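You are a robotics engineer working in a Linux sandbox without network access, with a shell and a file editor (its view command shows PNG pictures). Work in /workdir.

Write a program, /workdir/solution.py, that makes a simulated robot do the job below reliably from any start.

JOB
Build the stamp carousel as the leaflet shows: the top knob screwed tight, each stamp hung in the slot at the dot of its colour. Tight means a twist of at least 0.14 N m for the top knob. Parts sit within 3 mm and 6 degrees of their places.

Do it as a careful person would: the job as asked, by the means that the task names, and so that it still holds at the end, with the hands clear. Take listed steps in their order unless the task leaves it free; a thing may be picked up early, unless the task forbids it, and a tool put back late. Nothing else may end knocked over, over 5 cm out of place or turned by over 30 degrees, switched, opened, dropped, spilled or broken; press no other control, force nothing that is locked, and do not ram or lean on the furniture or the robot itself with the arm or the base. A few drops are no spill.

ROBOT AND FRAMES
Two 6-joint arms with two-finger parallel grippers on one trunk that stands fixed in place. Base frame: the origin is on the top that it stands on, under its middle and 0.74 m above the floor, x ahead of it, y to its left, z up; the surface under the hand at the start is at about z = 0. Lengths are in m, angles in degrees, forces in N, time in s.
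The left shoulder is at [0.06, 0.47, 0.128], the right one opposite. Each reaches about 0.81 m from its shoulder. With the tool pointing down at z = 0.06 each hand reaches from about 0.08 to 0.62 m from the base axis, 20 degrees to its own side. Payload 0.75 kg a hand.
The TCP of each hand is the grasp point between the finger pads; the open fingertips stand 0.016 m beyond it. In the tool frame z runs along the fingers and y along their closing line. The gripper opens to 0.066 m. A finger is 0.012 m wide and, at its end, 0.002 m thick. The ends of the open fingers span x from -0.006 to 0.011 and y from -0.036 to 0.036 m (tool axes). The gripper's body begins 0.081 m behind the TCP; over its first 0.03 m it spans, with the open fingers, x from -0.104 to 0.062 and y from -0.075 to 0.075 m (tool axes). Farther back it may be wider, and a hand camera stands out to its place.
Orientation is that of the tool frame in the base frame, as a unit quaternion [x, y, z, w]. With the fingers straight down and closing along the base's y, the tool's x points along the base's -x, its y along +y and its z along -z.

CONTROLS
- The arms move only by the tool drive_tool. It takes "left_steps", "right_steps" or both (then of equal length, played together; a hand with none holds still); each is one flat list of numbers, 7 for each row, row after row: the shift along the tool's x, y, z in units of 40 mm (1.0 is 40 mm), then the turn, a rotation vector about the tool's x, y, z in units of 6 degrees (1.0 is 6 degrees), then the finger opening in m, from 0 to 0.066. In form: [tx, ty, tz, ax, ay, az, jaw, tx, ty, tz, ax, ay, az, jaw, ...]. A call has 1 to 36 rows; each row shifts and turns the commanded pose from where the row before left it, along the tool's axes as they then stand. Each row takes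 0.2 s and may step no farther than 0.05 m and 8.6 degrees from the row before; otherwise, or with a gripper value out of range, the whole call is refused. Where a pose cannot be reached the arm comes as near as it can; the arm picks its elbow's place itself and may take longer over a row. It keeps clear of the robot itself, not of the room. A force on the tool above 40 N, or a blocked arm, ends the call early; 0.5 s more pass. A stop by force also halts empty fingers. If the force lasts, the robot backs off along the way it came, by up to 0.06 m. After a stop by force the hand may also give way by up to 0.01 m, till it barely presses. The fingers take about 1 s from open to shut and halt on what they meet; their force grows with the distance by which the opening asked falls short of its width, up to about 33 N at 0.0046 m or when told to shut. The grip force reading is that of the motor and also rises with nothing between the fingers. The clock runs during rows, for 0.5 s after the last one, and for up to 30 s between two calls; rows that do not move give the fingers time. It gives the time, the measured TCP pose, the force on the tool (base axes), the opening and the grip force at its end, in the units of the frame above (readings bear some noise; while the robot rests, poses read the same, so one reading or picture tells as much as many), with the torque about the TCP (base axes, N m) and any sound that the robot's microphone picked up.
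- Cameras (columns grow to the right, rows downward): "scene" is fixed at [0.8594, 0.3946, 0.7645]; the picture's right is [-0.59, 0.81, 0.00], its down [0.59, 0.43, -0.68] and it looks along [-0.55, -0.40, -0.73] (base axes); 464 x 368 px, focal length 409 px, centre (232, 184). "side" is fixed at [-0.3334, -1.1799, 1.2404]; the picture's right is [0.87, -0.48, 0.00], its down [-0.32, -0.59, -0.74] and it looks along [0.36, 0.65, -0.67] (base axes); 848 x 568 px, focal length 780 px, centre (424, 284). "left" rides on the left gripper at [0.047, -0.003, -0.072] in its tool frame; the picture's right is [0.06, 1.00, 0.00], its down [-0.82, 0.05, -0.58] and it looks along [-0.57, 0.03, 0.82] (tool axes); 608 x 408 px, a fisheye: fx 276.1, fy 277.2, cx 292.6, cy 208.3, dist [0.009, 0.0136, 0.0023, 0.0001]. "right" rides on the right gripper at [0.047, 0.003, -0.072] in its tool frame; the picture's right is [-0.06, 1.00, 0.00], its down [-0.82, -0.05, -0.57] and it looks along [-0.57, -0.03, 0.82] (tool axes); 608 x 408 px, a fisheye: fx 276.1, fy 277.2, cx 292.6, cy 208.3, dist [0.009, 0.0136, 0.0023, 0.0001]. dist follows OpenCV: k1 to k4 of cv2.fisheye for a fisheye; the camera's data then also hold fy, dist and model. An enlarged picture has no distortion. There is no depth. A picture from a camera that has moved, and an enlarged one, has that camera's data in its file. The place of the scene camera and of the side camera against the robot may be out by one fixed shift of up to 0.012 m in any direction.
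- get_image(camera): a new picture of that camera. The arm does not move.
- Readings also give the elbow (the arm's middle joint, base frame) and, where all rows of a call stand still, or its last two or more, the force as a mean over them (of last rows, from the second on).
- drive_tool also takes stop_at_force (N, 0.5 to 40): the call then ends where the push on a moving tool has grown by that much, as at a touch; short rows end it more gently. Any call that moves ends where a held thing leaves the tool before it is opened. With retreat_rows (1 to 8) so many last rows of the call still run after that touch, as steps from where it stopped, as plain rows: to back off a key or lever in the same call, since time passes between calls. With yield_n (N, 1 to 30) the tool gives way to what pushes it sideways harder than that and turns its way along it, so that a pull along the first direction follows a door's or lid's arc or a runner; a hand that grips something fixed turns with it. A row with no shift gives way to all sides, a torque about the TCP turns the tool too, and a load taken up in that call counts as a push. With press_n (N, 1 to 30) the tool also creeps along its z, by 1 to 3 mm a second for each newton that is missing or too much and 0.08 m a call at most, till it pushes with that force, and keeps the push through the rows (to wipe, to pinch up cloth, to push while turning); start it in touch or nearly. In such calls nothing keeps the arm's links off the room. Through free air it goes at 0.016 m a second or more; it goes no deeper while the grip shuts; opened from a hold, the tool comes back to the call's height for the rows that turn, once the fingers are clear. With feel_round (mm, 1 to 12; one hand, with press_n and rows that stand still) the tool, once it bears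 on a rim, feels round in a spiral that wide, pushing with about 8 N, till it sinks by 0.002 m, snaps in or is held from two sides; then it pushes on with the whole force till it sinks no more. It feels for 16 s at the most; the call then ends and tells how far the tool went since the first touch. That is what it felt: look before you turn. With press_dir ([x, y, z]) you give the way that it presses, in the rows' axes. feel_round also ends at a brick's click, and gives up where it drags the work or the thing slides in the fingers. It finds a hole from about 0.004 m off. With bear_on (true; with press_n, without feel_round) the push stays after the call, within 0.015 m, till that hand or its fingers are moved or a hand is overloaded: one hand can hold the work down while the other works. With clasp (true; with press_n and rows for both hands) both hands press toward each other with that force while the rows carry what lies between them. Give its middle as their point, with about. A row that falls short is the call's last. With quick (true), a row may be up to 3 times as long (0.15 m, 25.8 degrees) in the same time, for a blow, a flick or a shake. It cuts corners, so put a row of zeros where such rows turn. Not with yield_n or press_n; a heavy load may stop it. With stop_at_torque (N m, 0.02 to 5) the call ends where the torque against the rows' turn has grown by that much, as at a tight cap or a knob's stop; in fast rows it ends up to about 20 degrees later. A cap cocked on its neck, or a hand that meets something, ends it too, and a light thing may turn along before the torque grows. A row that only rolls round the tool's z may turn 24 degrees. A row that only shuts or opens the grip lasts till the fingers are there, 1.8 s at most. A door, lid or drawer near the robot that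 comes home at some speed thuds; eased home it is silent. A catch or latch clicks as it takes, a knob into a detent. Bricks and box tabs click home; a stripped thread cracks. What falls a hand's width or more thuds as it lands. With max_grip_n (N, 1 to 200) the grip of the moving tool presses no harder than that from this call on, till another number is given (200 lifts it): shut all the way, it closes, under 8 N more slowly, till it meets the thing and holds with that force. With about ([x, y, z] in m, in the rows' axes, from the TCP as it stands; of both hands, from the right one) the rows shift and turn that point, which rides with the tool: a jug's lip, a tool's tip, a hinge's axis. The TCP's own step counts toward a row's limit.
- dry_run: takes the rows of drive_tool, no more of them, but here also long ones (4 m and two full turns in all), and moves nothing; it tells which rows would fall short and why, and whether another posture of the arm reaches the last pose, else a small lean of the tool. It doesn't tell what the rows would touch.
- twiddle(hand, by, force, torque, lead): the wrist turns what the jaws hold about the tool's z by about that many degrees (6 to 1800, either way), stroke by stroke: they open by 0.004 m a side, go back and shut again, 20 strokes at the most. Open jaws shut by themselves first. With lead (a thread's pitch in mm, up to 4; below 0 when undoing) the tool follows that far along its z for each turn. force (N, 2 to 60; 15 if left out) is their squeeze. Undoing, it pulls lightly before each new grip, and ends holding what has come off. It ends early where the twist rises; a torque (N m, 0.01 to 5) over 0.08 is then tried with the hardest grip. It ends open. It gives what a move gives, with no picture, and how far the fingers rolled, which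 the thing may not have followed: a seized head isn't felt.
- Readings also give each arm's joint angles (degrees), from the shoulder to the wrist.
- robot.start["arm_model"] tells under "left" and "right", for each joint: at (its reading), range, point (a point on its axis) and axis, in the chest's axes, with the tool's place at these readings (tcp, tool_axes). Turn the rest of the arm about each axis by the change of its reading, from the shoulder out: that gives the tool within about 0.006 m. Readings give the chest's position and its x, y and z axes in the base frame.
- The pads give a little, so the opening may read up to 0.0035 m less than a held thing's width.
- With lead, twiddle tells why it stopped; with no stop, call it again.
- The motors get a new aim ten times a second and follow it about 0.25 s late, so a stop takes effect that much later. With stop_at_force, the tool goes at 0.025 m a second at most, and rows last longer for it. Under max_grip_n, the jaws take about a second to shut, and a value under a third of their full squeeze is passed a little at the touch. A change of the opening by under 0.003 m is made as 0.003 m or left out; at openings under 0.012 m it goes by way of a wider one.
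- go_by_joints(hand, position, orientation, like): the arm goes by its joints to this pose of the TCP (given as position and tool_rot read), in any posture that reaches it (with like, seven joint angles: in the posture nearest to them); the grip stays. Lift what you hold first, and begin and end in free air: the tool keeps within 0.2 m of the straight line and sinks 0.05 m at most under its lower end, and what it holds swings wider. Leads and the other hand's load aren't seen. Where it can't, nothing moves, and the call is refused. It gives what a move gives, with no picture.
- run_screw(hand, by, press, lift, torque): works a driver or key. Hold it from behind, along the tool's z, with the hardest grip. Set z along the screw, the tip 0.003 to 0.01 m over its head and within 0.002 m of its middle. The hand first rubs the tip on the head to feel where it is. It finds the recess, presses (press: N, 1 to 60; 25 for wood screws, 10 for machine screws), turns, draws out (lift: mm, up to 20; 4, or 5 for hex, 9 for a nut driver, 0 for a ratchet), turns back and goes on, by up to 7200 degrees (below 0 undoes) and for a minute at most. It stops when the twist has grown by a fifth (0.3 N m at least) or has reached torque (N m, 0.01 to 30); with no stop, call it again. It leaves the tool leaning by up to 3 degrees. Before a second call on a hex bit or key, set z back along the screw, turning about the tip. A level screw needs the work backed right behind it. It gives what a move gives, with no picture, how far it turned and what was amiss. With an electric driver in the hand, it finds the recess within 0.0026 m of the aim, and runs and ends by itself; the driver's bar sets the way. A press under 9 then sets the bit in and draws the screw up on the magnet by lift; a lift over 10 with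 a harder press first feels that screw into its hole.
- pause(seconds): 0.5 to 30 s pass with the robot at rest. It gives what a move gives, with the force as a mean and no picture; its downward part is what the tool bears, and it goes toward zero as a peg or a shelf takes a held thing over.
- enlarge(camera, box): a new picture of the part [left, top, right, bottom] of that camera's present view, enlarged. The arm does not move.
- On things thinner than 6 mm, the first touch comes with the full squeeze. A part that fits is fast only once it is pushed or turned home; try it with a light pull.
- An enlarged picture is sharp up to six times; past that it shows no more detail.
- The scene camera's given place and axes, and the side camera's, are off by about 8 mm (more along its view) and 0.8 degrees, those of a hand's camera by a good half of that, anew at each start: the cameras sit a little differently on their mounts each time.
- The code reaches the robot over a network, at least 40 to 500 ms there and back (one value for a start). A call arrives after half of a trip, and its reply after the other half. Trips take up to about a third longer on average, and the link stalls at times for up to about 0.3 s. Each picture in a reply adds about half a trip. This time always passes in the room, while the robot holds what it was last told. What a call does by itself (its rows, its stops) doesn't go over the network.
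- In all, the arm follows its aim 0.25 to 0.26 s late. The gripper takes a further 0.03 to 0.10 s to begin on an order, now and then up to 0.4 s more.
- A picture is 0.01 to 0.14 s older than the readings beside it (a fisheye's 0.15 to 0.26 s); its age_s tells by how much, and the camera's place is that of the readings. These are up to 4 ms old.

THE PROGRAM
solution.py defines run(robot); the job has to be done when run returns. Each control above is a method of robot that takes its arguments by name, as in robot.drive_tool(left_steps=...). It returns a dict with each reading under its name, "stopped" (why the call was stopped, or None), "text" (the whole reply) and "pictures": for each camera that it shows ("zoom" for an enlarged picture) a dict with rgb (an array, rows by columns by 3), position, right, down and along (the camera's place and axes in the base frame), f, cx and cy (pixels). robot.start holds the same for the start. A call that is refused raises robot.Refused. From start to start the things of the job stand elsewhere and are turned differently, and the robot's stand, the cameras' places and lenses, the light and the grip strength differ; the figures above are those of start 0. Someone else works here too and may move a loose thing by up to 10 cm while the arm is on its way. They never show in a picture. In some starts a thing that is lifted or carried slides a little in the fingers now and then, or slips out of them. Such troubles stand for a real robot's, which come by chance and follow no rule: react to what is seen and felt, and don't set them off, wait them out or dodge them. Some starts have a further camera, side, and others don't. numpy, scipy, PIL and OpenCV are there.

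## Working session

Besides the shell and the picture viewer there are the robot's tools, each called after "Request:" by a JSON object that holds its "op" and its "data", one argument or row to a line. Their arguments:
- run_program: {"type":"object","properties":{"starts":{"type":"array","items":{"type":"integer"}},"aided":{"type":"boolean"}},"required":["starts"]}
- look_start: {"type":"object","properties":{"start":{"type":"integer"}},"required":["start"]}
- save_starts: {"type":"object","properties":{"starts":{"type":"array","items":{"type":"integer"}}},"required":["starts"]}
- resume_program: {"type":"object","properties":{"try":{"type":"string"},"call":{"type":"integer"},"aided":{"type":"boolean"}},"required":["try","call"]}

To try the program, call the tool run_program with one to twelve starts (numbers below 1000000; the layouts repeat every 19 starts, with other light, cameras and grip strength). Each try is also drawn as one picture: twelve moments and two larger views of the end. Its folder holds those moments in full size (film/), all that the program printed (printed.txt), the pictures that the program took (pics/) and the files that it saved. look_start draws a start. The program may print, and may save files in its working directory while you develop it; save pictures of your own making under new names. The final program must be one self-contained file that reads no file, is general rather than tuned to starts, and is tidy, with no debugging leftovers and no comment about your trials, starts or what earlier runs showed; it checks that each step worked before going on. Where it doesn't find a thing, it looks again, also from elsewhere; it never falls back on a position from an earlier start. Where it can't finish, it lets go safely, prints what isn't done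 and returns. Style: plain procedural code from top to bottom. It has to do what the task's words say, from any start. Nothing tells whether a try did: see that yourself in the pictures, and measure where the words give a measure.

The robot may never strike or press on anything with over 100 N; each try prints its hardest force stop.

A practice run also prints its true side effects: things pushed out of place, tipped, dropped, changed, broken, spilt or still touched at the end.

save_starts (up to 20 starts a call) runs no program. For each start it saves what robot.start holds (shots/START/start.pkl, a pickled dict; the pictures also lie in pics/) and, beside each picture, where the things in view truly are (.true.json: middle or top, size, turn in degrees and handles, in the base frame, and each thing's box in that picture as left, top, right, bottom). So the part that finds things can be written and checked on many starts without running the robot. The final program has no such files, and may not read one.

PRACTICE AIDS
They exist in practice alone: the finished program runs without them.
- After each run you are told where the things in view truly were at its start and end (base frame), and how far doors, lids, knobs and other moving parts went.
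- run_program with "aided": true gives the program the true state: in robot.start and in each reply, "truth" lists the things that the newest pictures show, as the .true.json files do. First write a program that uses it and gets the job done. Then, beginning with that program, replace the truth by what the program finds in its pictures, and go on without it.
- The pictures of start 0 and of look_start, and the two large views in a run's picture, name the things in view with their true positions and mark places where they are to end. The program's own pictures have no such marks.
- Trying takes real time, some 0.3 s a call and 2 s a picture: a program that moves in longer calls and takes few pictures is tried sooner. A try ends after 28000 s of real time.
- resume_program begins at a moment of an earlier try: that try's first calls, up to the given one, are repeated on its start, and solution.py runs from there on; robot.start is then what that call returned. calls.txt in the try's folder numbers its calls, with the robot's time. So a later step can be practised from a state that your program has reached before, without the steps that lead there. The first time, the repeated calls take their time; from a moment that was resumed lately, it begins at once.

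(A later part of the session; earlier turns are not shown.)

Request:
{"op": "run_program", "data": {
  "starts": [194,195,202,204,205,207,208,191,199,200],
  "aided": true
}}

```text
start 194: the program ran to its end; ended at 311 s after 130 calls; force stops 0; side effects: none; picture: runs/037_start194/film.png
truly, at the start (base frame, m): carousel foot middle [0.365, 0.01, 0.083], turned -90.0 degrees; chrome column middle [0.4, 0.351, 0.038], turned 49.0 degrees; brass bearing middle [0.353, 0.329, 0.013], turned -93.0 degrees; slotted plate middle [0.353, 0.216, 0.02], turned -93.0 degrees; teal collar middle [0.293, 0.333, 0.018], turned -93.0 degrees; clip dish middle [0.449, -0.383, 0.017], turned -173.0 degrees; round stamp middle [0.4, -0.2, 0.04], turned -90.0 degrees; round stamp middle [0.273, -0.247, 0.04], turned -19.0 degrees; round stamp middle [0.4, -0.316, 0.04], turned -90.0 degrees; round stamp middle [0.32, -0.142, 0.04], turned -90.0 degrees; round stamp middle [0.228, -0.396, 0.032], turned -30.0 degrees; round stamp middle [0.4, -0.258, 0.04], turned -90.0 degrees; round stamp middle [0.32, -0.2, 0.04], turned -90.0 degrees; round stamp middle [0.4, -0.142, 0.04], turned -90.0 degrees; top knob middle [0.374, -0.401, 0.019], turned 19.0 degrees; stamp board middle [0.355, -0.27, 0.004], turned -90.0 degrees
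truly, at the end (base frame, m): carousel foot middle [0.233, -0.048, 0.083], turned -103.0 degrees; chrome column middle [0.233, -0.048, 0.05], turned 8.0 degrees; brass bearing middle [0.232, -0.048, 0.085], turned -111.0 degrees; slotted plate middle [0.156, -0.114, 0.021], turned -126.0 degrees; teal collar middle [0.293, 0.333, 0.018], turned -93.0 degrees; clip dish middle [0.449, -0.383, 0.017], turned -173.0 degrees; round stamp middle [0.4, -0.2, 0.04], turned -90.0 degrees; round stamp middle [0.273, -0.247, 0.04], turned -19.0 degrees; round stamp middle [0.4, -0.316, 0.04], turned -90.0 degrees; round stamp middle [0.32, -0.142, 0.04], turned -90.0 degrees; round stamp middle [0.228, -0.396, 0.032], turned -30.0 degrees; round stamp middle [0.4, -0.258, 0.04], turned -90.0 degrees; round stamp middle [0.32, -0.2, 0.04], turned -90.0 degrees; round stamp middle [0.4, -0.142, 0.04], turned -90.0 degrees; top knob middle [0.374, -0.401, 0.019], turned 19.0 degrees; stamp board middle [0.355, -0.27, 0.004], turned -90.0 degrees
Trying again: the rod is not where it was | Trying again: there is no free way for the left hand | Trying again: there is no free way for the left hand | Trying again: there is no free way for the left hand | Stopped: there is no free way for the left hand | Not fitted: plate, collar, dish, knob, brown, white, purple, blue, green, yellow, orange, red

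start 195: the program ran to its end; ended at 1005 s after 546 calls; force stops 0; side effects: none; picture: runs/037_start195/film.png
truly, at the start (base frame, m): carousel foot middle [0.365, 0.01, 0.083], turned -90.0 degrees; chrome column middle [0.404, 0.335, 0.038], turned -10.0 degrees; brass bearing middle [0.461, 0.343, 0.011], turned 151.0 degrees; slotted plate middle [0.339, 0.225, 0.02], turned -100.0 degrees; teal collar middle [0.294, 0.348, 0.018], turned -100.0 degrees; clip dish middle [0.4, -0.388, 0.018], turned -90.0 degrees; round stamp middle [0.4, -0.2, 0.04], turned -90.0 degrees; round stamp middle [0.32, -0.258, 0.04], turned -90.0 degrees; round stamp middle [0.338, -0.306, 0.04], turned -107.0 degrees; round stamp middle [0.32, -0.142, 0.04], turned -90.0 degrees; round stamp middle [0.27, -0.31, 0.04], turned -146.0 degrees; round stamp middle [0.433, -0.269, 0.04], turned 69.0 degrees; round stamp middle [0.32, -0.2, 0.04], turned -90.0 degrees; round stamp middle [0.4, -0.142, 0.04], turned -90.0 degrees; top knob middle [0.32, -0.388, 0.019], turned 0.0 degrees; stamp board middle [0.355, -0.27, 0.004], turned -90.0 degrees
truly, at the end (base frame, m): carousel foot middle [0.241, -0.03, 0.083], turned -92.0 degrees; chrome column middle [0.242, -0.03, 0.05], turned -61.0 degrees; brass bearing middle [0.242, -0.03, 0.085], turned 139.0 degrees; slotted plate middle [0.242, -0.03, 0.102], turned -134.0 degrees; teal collar middle [0.242, -0.03, 0.124], turned -149.0 degrees; clip dish middle [0.242, -0.03, 0.144], turned -44.0 degrees; round stamp middle [0.199, -0.074, 0.083], turned -85.0 degrees; round stamp middle [0.243, -0.092, 0.083], turned -43.0 degrees; round stamp middle [0.286, -0.074, 0.083], turned 7.0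 degrees; round stamp middle [0.304, -0.03, 0.083], turned 45.0 degrees; round stamp middle [0.284, 0.015, 0.083], turned 48.0 degrees; round stamp middle [0.241, 0.033, 0.083], turned -45.0 degrees; round stamp middle [0.198, 0.015, 0.083], turned 175.0 degrees; round stamp middle [0.179, -0.03, 0.083], turned -134.0 degrees; top knob middle [0.241, -0.03, 0.166], turned 65.0 degrees; stamp board middle [0.355, -0.27, 0.004], turned -90.0 degrees
The carousel is built.

start 202: the program ran to its end; ended at 1263 s after 560 calls; force stops 0; side effects: none; picture: runs/037_start202/film.png
truly, at the start (base frame, m): carousel foot middle [0.265, -0.04, 0.083], turned -90.0 degrees; chrome column middle [0.301, 0.268, 0.038], turned -109.0 degrees; brass bearing middle [0.355, 0.273, 0.01], turned 157.0 degrees; slotted plate middle [0.213, 0.178, 0.02], turned -109.0 degrees; teal collar middle [0.187, 0.306, 0.018], turned -109.0 degrees; clip dish middle [0.284, -0.481, 0.016], turned 53.0 degrees; round stamp middle [0.3, -0.25, 0.04], turned -90.0 degrees; round stamp middle [0.22, -0.308, 0.04], turned -90.0 degrees; round stamp middle [0.3, -0.366, 0.04], turned -90.0 degrees; round stamp middle [0.22, -0.192, 0.04], turned -90.0 degrees; round stamp middle [0.202, -0.378, 0.04], turned -103.0 degrees; round stamp middle [0.3, -0.308, 0.04], turned -90.0 degrees; round stamp middle [0.22, -0.25, 0.04], turned -90.0 degrees; round stamp middle [0.3, -0.192, 0.04], turned -90.0 degrees; top knob middle [0.22, -0.438, 0.019], turned 0.0 degrees; leaflet middle [0.505, -0.04, 0.133], turned -90.0 degrees
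truly, at the end (base frame, m): carousel foot middle [0.237, -0.042, 0.083], turned -91.0 degrees; chrome column middle [0.238, -0.042, 0.05], turned -121.0 degrees; brass bearing middle [0.238, -0.042, 0.085], turned 124.0 degrees; slotted plate middle [0.238, -0.042, 0.102], turned -137.0 degrees; teal collar middle [0.238, -0.042, 0.124], turned -157.0 degrees; clip dish middle [0.238, -0.042, 0.144], turned -173.0 degrees; round stamp middle [0.193, -0.084, 0.083], turned -94.0 degrees; round stamp middle [0.236, -0.103, 0.083], turned -51.0 degrees; round stamp middle [0.28, -0.087, 0.083], turned 21.0 degrees; round stamp middle [0.299, -0.043, 0.083], turned 22.0 degrees; round stamp middle [0.284, 0.0, 0.083], turned 86.0 degrees; round stamp middle [0.241, 0.021, 0.083], turned 139.0 degrees; round stamp middle [0.197, 0.004, 0.083], turned 161.0 degrees; round stamp middle [0.176, -0.039, 0.083], turned -152.0 degrees; top knob middle [0.237, -0.042, 0.166], turned -29.0 degrees; stamp board middle [0.255, -0.32, 0.004], turned -90.0 degrees
The carousel is built.

start 204: the program ran to its end; ended at 604 s after 248 calls; force stops 0; side effects: none; picture: runs/037_start204/film.png
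truly, at the start (base frame, m): carousel foot middle [0.365, -0.09, 0.083], turned -90.0 degrees; chrome column middle [0.385, 0.26, 0.038], turned -77.0 degrees; brass bearing middle [0.386, 0.31, 0.011], turned -93.0 degrees; slotted plate middle [0.357, 0.138, 0.02], turned -77.0 degrees; teal collar middle [0.268, 0.233, 0.018], turned -77.0 degrees; clip dish middle [0.439, -0.412, 0.018], turned 93.0 degrees; round stamp middle [0.4, -0.3, 0.04], turned -90.0 degrees; round stamp middle [0.313, -0.398, 0.04], turned -82.0 degrees; round stamp middle [0.373, -0.431, 0.04], turned 8.0 degrees; round stamp middle [0.32, -0.242, 0.04], turned -90.0 degrees; round stamp middle [0.275, -0.465, 0.04], turned 170.0 degrees; round stamp middle [0.392, -0.351, 0.04], turned -151.0 degrees; round stamp middle [0.32, -0.3, 0.04], turned -90.0 degrees; round stamp middle [0.4, -0.242, 0.04], turned -90.0 degrees; top knob middle [0.337, -0.483, 0.019], turned 29.0 degrees; carousel parts board middle [0.344, 0.169, 0.004], turned -77.0 degrees
truly, at the end (base frame, m): carousel foot middle [0.234, -0.051, 0.083], turned -88.0 degrees; chrome column middle [0.235, -0.051, 0.05], turned -103.0 degrees; brass bearing middle [0.235, -0.051, 0.085], turned 95.0 degrees; slotted plate middle [0.14, 0.157, 0.012], turned -100.0 degrees; teal collar middle [0.268, 0.233, 0.018], turned -77.0 degrees; clip dish middle [0.439, -0.412, 0.018], turned 93.0 degrees; round stamp middle [0.4, -0.3, 0.04], turned -90.0 degrees; round stamp middle [0.313, -0.398, 0.04], turned -82.0 degrees; round stamp middle [0.373, -0.431, 0.04], turned 8.0 degrees; round stamp middle [0.32, -0.242, 0.04], turned -90.0 degrees; round stamp middle [0.275, -0.465, 0.04], turned 170.0 degrees; round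 stamp middle [0.392, -0.351, 0.04], turned -151.0 degrees; round stamp middle [0.32, -0.3, 0.04], turned -90.0 degrees; round stamp middle [0.4, -0.242, 0.04], turned -90.0 degrees; top knob middle [0.337, -0.483, 0.019], turned 29.0 degrees; stamp board middle [0.355, -0.37, 0.004], turned -90.0 degrees
Trying again: there is no free way for the left hand | Trying again: there is no free way for the left hand | Trying again: the rod is not where it was | Trying again: there is no free way for the left hand | Not fitted: plate, collar, dish, knob, brown, white, purple, blue, green, yellow, orange, red

start 205: the program ran to its end; ended at 1140 s after 581 calls; force stops 0; side effects: none; picture: runs/037_start205/film.png
truly, at the start (base frame, m): carousel foot middle [0.365, 0.01, 0.083], turned -90.0 degrees; chrome column middle [0.41, 0.385, 0.038], turned 35.0 degrees; brass bearing middle [0.334, 0.351, 0.013], turned -93.0 degrees; slotted plate middle [0.333, 0.238, 0.02], turned -93.0 degrees; teal collar middle [0.274, 0.355, 0.018], turned -93.0 degrees; clip dish middle [0.441, -0.352, 0.018], turned -9.0 degrees; round stamp middle [0.4, -0.2, 0.04], turned -90.0 degrees; round stamp middle [0.283, -0.249, 0.04], turned -146.0 degrees; round stamp middle [0.375, -0.316, 0.04], turned 34.0 degrees; round stamp middle [0.32, -0.142, 0.04], turned -90.0 degrees; round stamp middle [0.295, -0.314, 0.04], turned -17.0 degrees; round stamp middle [0.4, -0.258, 0.04], turned -90.0 degrees; round stamp middle [0.32, -0.2, 0.04], turned -90.0 degrees; round stamp middle [0.4, -0.142, 0.04], turned -90.0 degrees; top knob middle [0.33, -0.411, 0.019], turned 134.0 degrees; carousel parts board middle [0.329, 0.271, 0.004], turned -93.0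 degrees
truly, at the end (base frame, m): carousel foot middle [0.235, -0.043, 0.083], turned -94.0 degrees; chrome column middle [0.235, -0.043, 0.05], turned -29.0 degrees; brass bearing middle [0.235, -0.043, 0.085], turned -65.0 degrees; slotted plate middle [0.235, -0.043, 0.102], turned -139.0 degrees; teal collar middle [0.235, -0.043, 0.124], turned -152.0 degrees; clip dish middle [0.235, -0.043, 0.144], turned 23.0 degrees; round stamp middle [0.189, -0.083, 0.083], turned -84.0 degrees; round stamp middle [0.231, -0.105, 0.083], turned -97.0 degrees; round stamp middle [0.276, -0.088, 0.083], turned 140.0 degrees; round stamp middle [0.298, -0.048, 0.083], turned 80.0 degrees; round stamp middle [0.284, -0.002, 0.083], turned 172.0 degrees; round stamp middle [0.241, 0.02, 0.083], turned 146.0 degrees; round stamp middle [0.195, 0.003, 0.083], turned 174.0 degrees; round stamp middle [0.174, -0.038, 0.083], turned -140.0 degrees; top knob middle [0.235, -0.043, 0.166], turned -171.0 degrees; carousel parts board middle [0.329, 0.271, 0.004], turned -93.0 degrees
The carousel is built.

start 207: the program ran to its end; ended at 1125 s after 590 calls; force stops 0; side effects: none; picture: runs/037_start207/film.png
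truly, at the start (base frame, m): carousel foot middle [0.265, -0.04, 0.083], turned -90.0 degrees; chrome column middle [0.3, 0.299, 0.038], turned -111.0 degrees; brass bearing middle [0.244, 0.32, 0.013], turned -111.0 degrees; slotted plate middle [0.209, 0.212, 0.02], turned -111.0 degrees; teal collar middle [0.188, 0.341, 0.018], turned -111.0 degrees; clip dish middle [0.336, -0.477, 0.016], turned 50.0 degrees; round stamp middle [0.3, -0.25, 0.04], turned -90.0 degrees; round stamp middle [0.22, -0.308, 0.04], turned -90.0 degrees; round stamp middle [0.393, -0.383, 0.013], turned 112.0 degrees; round stamp middle [0.22, -0.192, 0.04], turned -90.0 degrees; round stamp middle [0.181, -0.367, 0.04], turned 83.0 degrees; round stamp middle [0.28, -0.342, 0.04], turned -175.0 degrees; round stamp middle [0.22, -0.25, 0.04], turned -90.0 degrees; round stamp middle [0.3, -0.192, 0.04], turned -90.0 degrees; top knob middle [0.24, -0.445, 0.019], turned 111.0 degrees; leaflet middle [0.504, -0.023, 0.133], turned -88.0 degrees
truly, at the end (base frame, m): carousel foot middle [0.265, -0.04, 0.083], turned -91.0 degrees; chrome column middle [0.266, -0.04, 0.05], turned -137.0 degrees; brass bearing middle [0.266, -0.04, 0.085], turned -92.0 degrees; slotted plate middle [0.266, -0.04, 0.102], turned -138.0 degrees; teal collar middle [0.266, -0.04, 0.124], turned -89.0 degrees; clip dish middle [0.266, -0.04, 0.144], turned 175.0 degrees; round stamp middle [0.221, -0.081, 0.083], turned -93.0 degrees; round stamp middle [0.262, -0.101, 0.083], turned -44.0 degrees; round stamp middle [0.306, -0.086, 0.083], turned -136.0 degrees; round stamp middle [0.328, -0.043, 0.083], turned 29.0 degrees; round stamp middle [0.312, 0.001, 0.083], turned -90.0 degrees;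 round stamp middle [0.269, 0.022, 0.083], turned 65.0 degrees; round stamp middle [0.225, 0.005, 0.083], turned 172.0 degrees; round stamp middle [0.205, -0.035, 0.083], turned -143.0 degrees; top knob middle [0.265, -0.04, 0.166], turned 167.0 degrees; stamp board middle [0.255, -0.32, 0.004], turned -90.0 degrees
Trying again: the rod is not where it was | The carousel is built.

start 208: the program ran to its end; ended at 314 s after 149 calls; force stops 0; side effects: none; picture: runs/037_start208/film.png
truly, at the start (base frame, m): carousel foot middle [0.365, 0.01, 0.083], turned -90.0 degrees; chrome column middle [0.38, 0.344, 0.038], turned -80.0 degrees; brass bearing middle [0.422, 0.381, 0.01], turned -129.0 degrees; slotted plate middle [0.346, 0.223, 0.02], turned -80.0 degrees; teal collar middle [0.261, 0.323, 0.018], turned -80.0 degrees; clip dish middle [0.393, -0.432, 0.016], turned -124.0 degrees; round stamp middle [0.4, -0.2, 0.04], turned -90.0 degrees; round stamp middle [0.295, -0.279, 0.04], turned -167.0 degrees; round stamp middle [0.428, -0.332, 0.04], turned 41.0 degrees; round stamp middle [0.32, -0.142, 0.04], turned -90.0 degrees; round stamp middle [0.203, -0.383, 0.032], turned 71.0 degrees; round stamp middle [0.385, -0.256, 0.04], turned -96.0 degrees; round stamp middle [0.32, -0.2, 0.04], turned -90.0 degrees; round stamp middle [0.4, -0.142, 0.04], turned -90.0 degrees; top knob middle [0.32, -0.388, 0.019], turned 0.0 degrees; stamp board middle [0.355, -0.27, 0.004], turned -90.0 degrees
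truly, at the end (base frame, m): carousel foot middle [0.239, -0.046, 0.083], turned -94.0 degrees; chrome column middle [0.238, -0.046, 0.05], turned -148.0 degrees; brass bearing middle [0.239, -0.046, 0.085], turned 140.0 degrees; slotted plate middle [0.163, -0.112, 0.021], turned -109.0 degrees; teal collar middle [0.261, 0.323, 0.018], turned -80.0 degrees; clip dish middle [0.393, -0.432, 0.016], turned -124.0 degrees; round stamp middle [0.4, -0.2, 0.04], turned -90.0 degrees; round stamp middle [0.295, -0.279, 0.04], turned -167.0 degrees; round stamp middle [0.428, -0.332, 0.04], turned 41.0 degrees; round stamp middle [0.32, -0.142, 0.04], turned -90.0 degrees; round stamp middle [0.203, -0.383, 0.032], turned 71.0 degrees; round stamp middle [0.385, -0.256, 0.04], turned -96.0 degrees; round stamp middle [0.32, -0.2, 0.04], turned -90.0 degrees; round stamp middle [0.4, -0.142, 0.04], turned -90.0 degrees; top knob middle [0.32, -0.388, 0.019], turned 0.0 degrees; stamp board middle [0.355, -0.27, 0.004], turned -90.0 degrees
Trying again: the rod is not where it was | Trying again: there is no free way for the left hand | Trying again: there is no free way for the left hand | Trying again: there is no free way for the left hand | Stopped: there is no free way for the left hand | Not fitted: plate, collar, dish, knob, brown, white, purple, blue, green, yellow, orange, red

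start 191: the program ran to its end; ended at 1196 s after 630 calls; force stops 0; side effects: none; picture: runs/037_start191/film.png
truly, at the start (base frame, m): carousel foot middle [0.265, 0.01, 0.083], turned -90.0 degrees; chrome column middle [0.286, 0.317, 0.038], turned -89.0 degrees; brass bearing middle [0.226, 0.316, 0.013], turned -89.0 degrees; slotted plate middle [0.233, 0.203, 0.02], turned -89.0 degrees; teal collar middle [0.166, 0.315, 0.018], turned -89.0 degrees; clip dish middle [0.329, -0.39, 0.018], turned -93.0 degrees; round stamp middle [0.3, -0.2, 0.04], turned -90.0 degrees; round stamp middle [0.22, -0.258, 0.04], turned -90.0 degrees; round stamp middle [0.393, -0.317, 0.013], turned 93.0 degrees; round stamp middle [0.22, -0.142, 0.04], turned -90.0 degrees; round stamp middle [0.212, -0.326, 0.04], turned 88.0 degrees; round stamp middle [0.34, -0.256, 0.04], turned 107.0 degrees; round stamp middle [0.22, -0.2, 0.04], turned -90.0 degrees; round stamp middle [0.3, -0.142, 0.04], turned -90.0 degrees; top knob middle [0.264, -0.386, 0.019], turned -165.0 degrees; leaflet middle [0.474, -0.052, 0.133], turned -91.0 degrees
truly, at the end (base frame, m): carousel foot middle [0.223, -0.017, 0.083], turned -90.0 degrees; brass bearing middle [0.224, -0.017, 0.085], turned -81.0 degrees; slotted plate middle [0.224, -0.017, 0.102], turned -136.0 degrees; teal collar middle [0.224, -0.017, 0.124], turned -139.0 degrees; clip dish middle [0.224, -0.017, 0.144], turned -76.0 degrees; round stamp middle [0.18, -0.058, 0.083], turned -93.0 degrees; round stamp middle [0.224, -0.077, 0.083], turned -50.0 degrees; round stamp middle [0.267, -0.06, 0.083], turned -17.0 degrees; round stamp middle [0.286, -0.017, 0.083], turned 122.0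 degrees; round stamp middle [0.268, 0.026, 0.083], turned -95.0 degrees; round stamp middle [0.225, 0.045, 0.083], turned -68.0 degrees; round stamp middle [0.181, 0.028, 0.083], turned 174.0 degrees; round stamp middle [0.163, -0.014, 0.083], turned -151.0 degrees; top knob middle [0.223, -0.017, 0.166], turned -112.0 degrees; stamp board middle [0.255, -0.27, 0.004], turned -90.0 degrees; carousel parts board middle [0.227, 0.236, 0.004], turned -89.0 degrees
Trying again: stopped in row 6 (left hand): the held thing left the tool; the commanded pose is now the measured one | The carousel is built.

start 199: the program ran to its end; ended at 1213 s after 589 calls; force stops 0; side effects: none; picture: runs/037_start199/film.png
truly, at the start (base frame, m): carousel foot middle [0.315, -0.04, 0.083], turned -90.0 degrees; chrome column middle [0.344, 0.311, 0.038], turned -2.0 degrees; brass bearing middle [0.395, 0.355, 0.005], turned -12.0 degrees; slotted plate middle [0.31, 0.175, 0.02], turned -85.0 degrees; teal collar middle [0.234, 0.282, 0.018], turned -85.0 degrees; clip dish middle [0.332, -0.474, 0.017], turned 106.0 degrees; round stamp middle [0.35, -0.25, 0.04], turned -90.0 degrees; round stamp middle [0.27, -0.308, 0.04], turned -90.0 degrees; round stamp middle [0.315, -0.356, 0.04], turned 178.0 degrees; round stamp middle [0.27, -0.192, 0.04], turned -90.0 degrees; round stamp middle [0.248, -0.381, 0.04], turned -138.0 degrees; round stamp middle [0.394, -0.308, 0.04], turned 38.0 degrees; round stamp middle [0.27, -0.25, 0.04], turned -90.0 degrees; round stamp middle [0.35, -0.192, 0.04], turned -90.0 degrees; top knob middle [0.27, -0.438, 0.019], turned 0.0 degrees; stamp board middle [0.305, -0.32, 0.004], turned -90.0 degrees
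truly, at the end (base frame, m): carousel foot middle [0.234, -0.047, 0.083], turned -93.0 degrees; chrome column middle [0.235, -0.047, 0.05], turned -25.0 degrees; brass bearing middle [0.235, -0.047, 0.085], turned -64.0 degrees; slotted plate middle [0.235, -0.047, 0.102], turned -138.0 degrees; teal collar middle [0.235, -0.047, 0.124], turned -137.0 degrees; clip dish middle [0.235, -0.047, 0.144], turned -131.0 degrees; round stamp middle [0.19, -0.088, 0.083], turned -78.0 degrees; round stamp middle [0.233, -0.108, 0.083], turned -38.0 degrees; round stamp middle [0.277, -0.092, 0.083], turned -66.0 degrees; round stamp middle [0.297, -0.05, 0.083], turned 41.0 degrees; round stamp middle [0.282, -0.005, 0.083], turned 59.0 degrees; round stamp middle [0.237, 0.015, 0.083], turned -83.0 degrees; round stamp middle [0.193, -0.002, 0.083], turned 177.0 degrees; round stamp middle [0.174, -0.043, 0.083], turned -138.0 degrees; top knob middle [0.234, -0.047, 0.166], turned 90.0 degrees; stamp board middle [0.305, -0.32, 0.004], turned -90.0 degrees
The carousel is built.

start 200: the program ran to its end; ended at 1190 s after 614 calls; force stops 0; side effects: none; picture: runs/037_start200/film.png
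truly, at the start (base frame, m): carousel foot middle [0.315, 0.06, 0.083], turned -90.0 degrees; chrome column middle [0.371, 0.4, 0.038], turned -28.0 degrees; brass bearing middle [0.294, 0.396, 0.013], turned -105.0 degrees; slotted plate middle [0.271, 0.286, 0.02], turned -105.0 degrees; teal collar middle [0.236, 0.412, 0.018], turned -105.0 degrees; clip dish middle [0.37, -0.343, 0.018], turned 48.0 degrees; round stamp middle [0.35, -0.15, 0.04], turned -90.0 degrees; round stamp middle [0.252, -0.207, 0.04], turned -105.0 degrees; round stamp middle [0.365, -0.271, 0.04], turned 6.0 degrees; round stamp middle [0.27, -0.092, 0.04], turned -90.0 degrees; round stamp middle [0.232, -0.276, 0.04], turned 104.0 degrees; round stamp middle [0.35, -0.208, 0.04], turned -90.0 degrees; round stamp middle [0.27, -0.15, 0.04], turned -90.0 degrees; round stamp middle [0.35, -0.092, 0.04], turned -90.0 degrees; top knob middle [0.294, -0.419, 0.011], turned 109.0 degrees; stamp board middle [0.305, -0.22, 0.004], turned -90.0 degrees
truly, at the end (base frame, m): carousel foot middle [0.209, 0.002, 0.083], turned -90.0 degrees; chrome column middle [0.21, 0.003, 0.05], turned -100.0 degrees; brass bearing middle [0.21, 0.002, 0.085], turned -78.0 degrees; slotted plate middle [0.21, 0.002, 0.102], turned -129.0 degrees; teal collar middle [0.21, 0.002, 0.124], turned -161.0 degrees; clip dish middle [0.209, 0.002, 0.144], turned 79.0 degrees; round stamp middle [0.173, -0.046, 0.083], turned -81.0 degrees; round stamp middle [0.217, -0.059, 0.083], turned -56.0 degrees; round stamp middle [0.259, -0.036, 0.083], turned 121.0 degrees; round stamp middle [0.272, 0.009, 0.083], turned 140.0 degrees; round stamp middle [0.25, 0.051, 0.083], turned -68.0 degrees; round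 stamp middle [0.203, 0.064, 0.083], turned 143.0 degrees; round stamp middle [0.161, 0.041, 0.083], turned 168.0 degrees; round stamp middle [0.148, -0.004, 0.083], turned -139.0 degrees; top knob middle [0.209, 0.002, 0.166], turned -33.0 degrees; carousel parts board middle [0.274, 0.319, 0.004], turned -105.0 degrees
The carousel is built.
```

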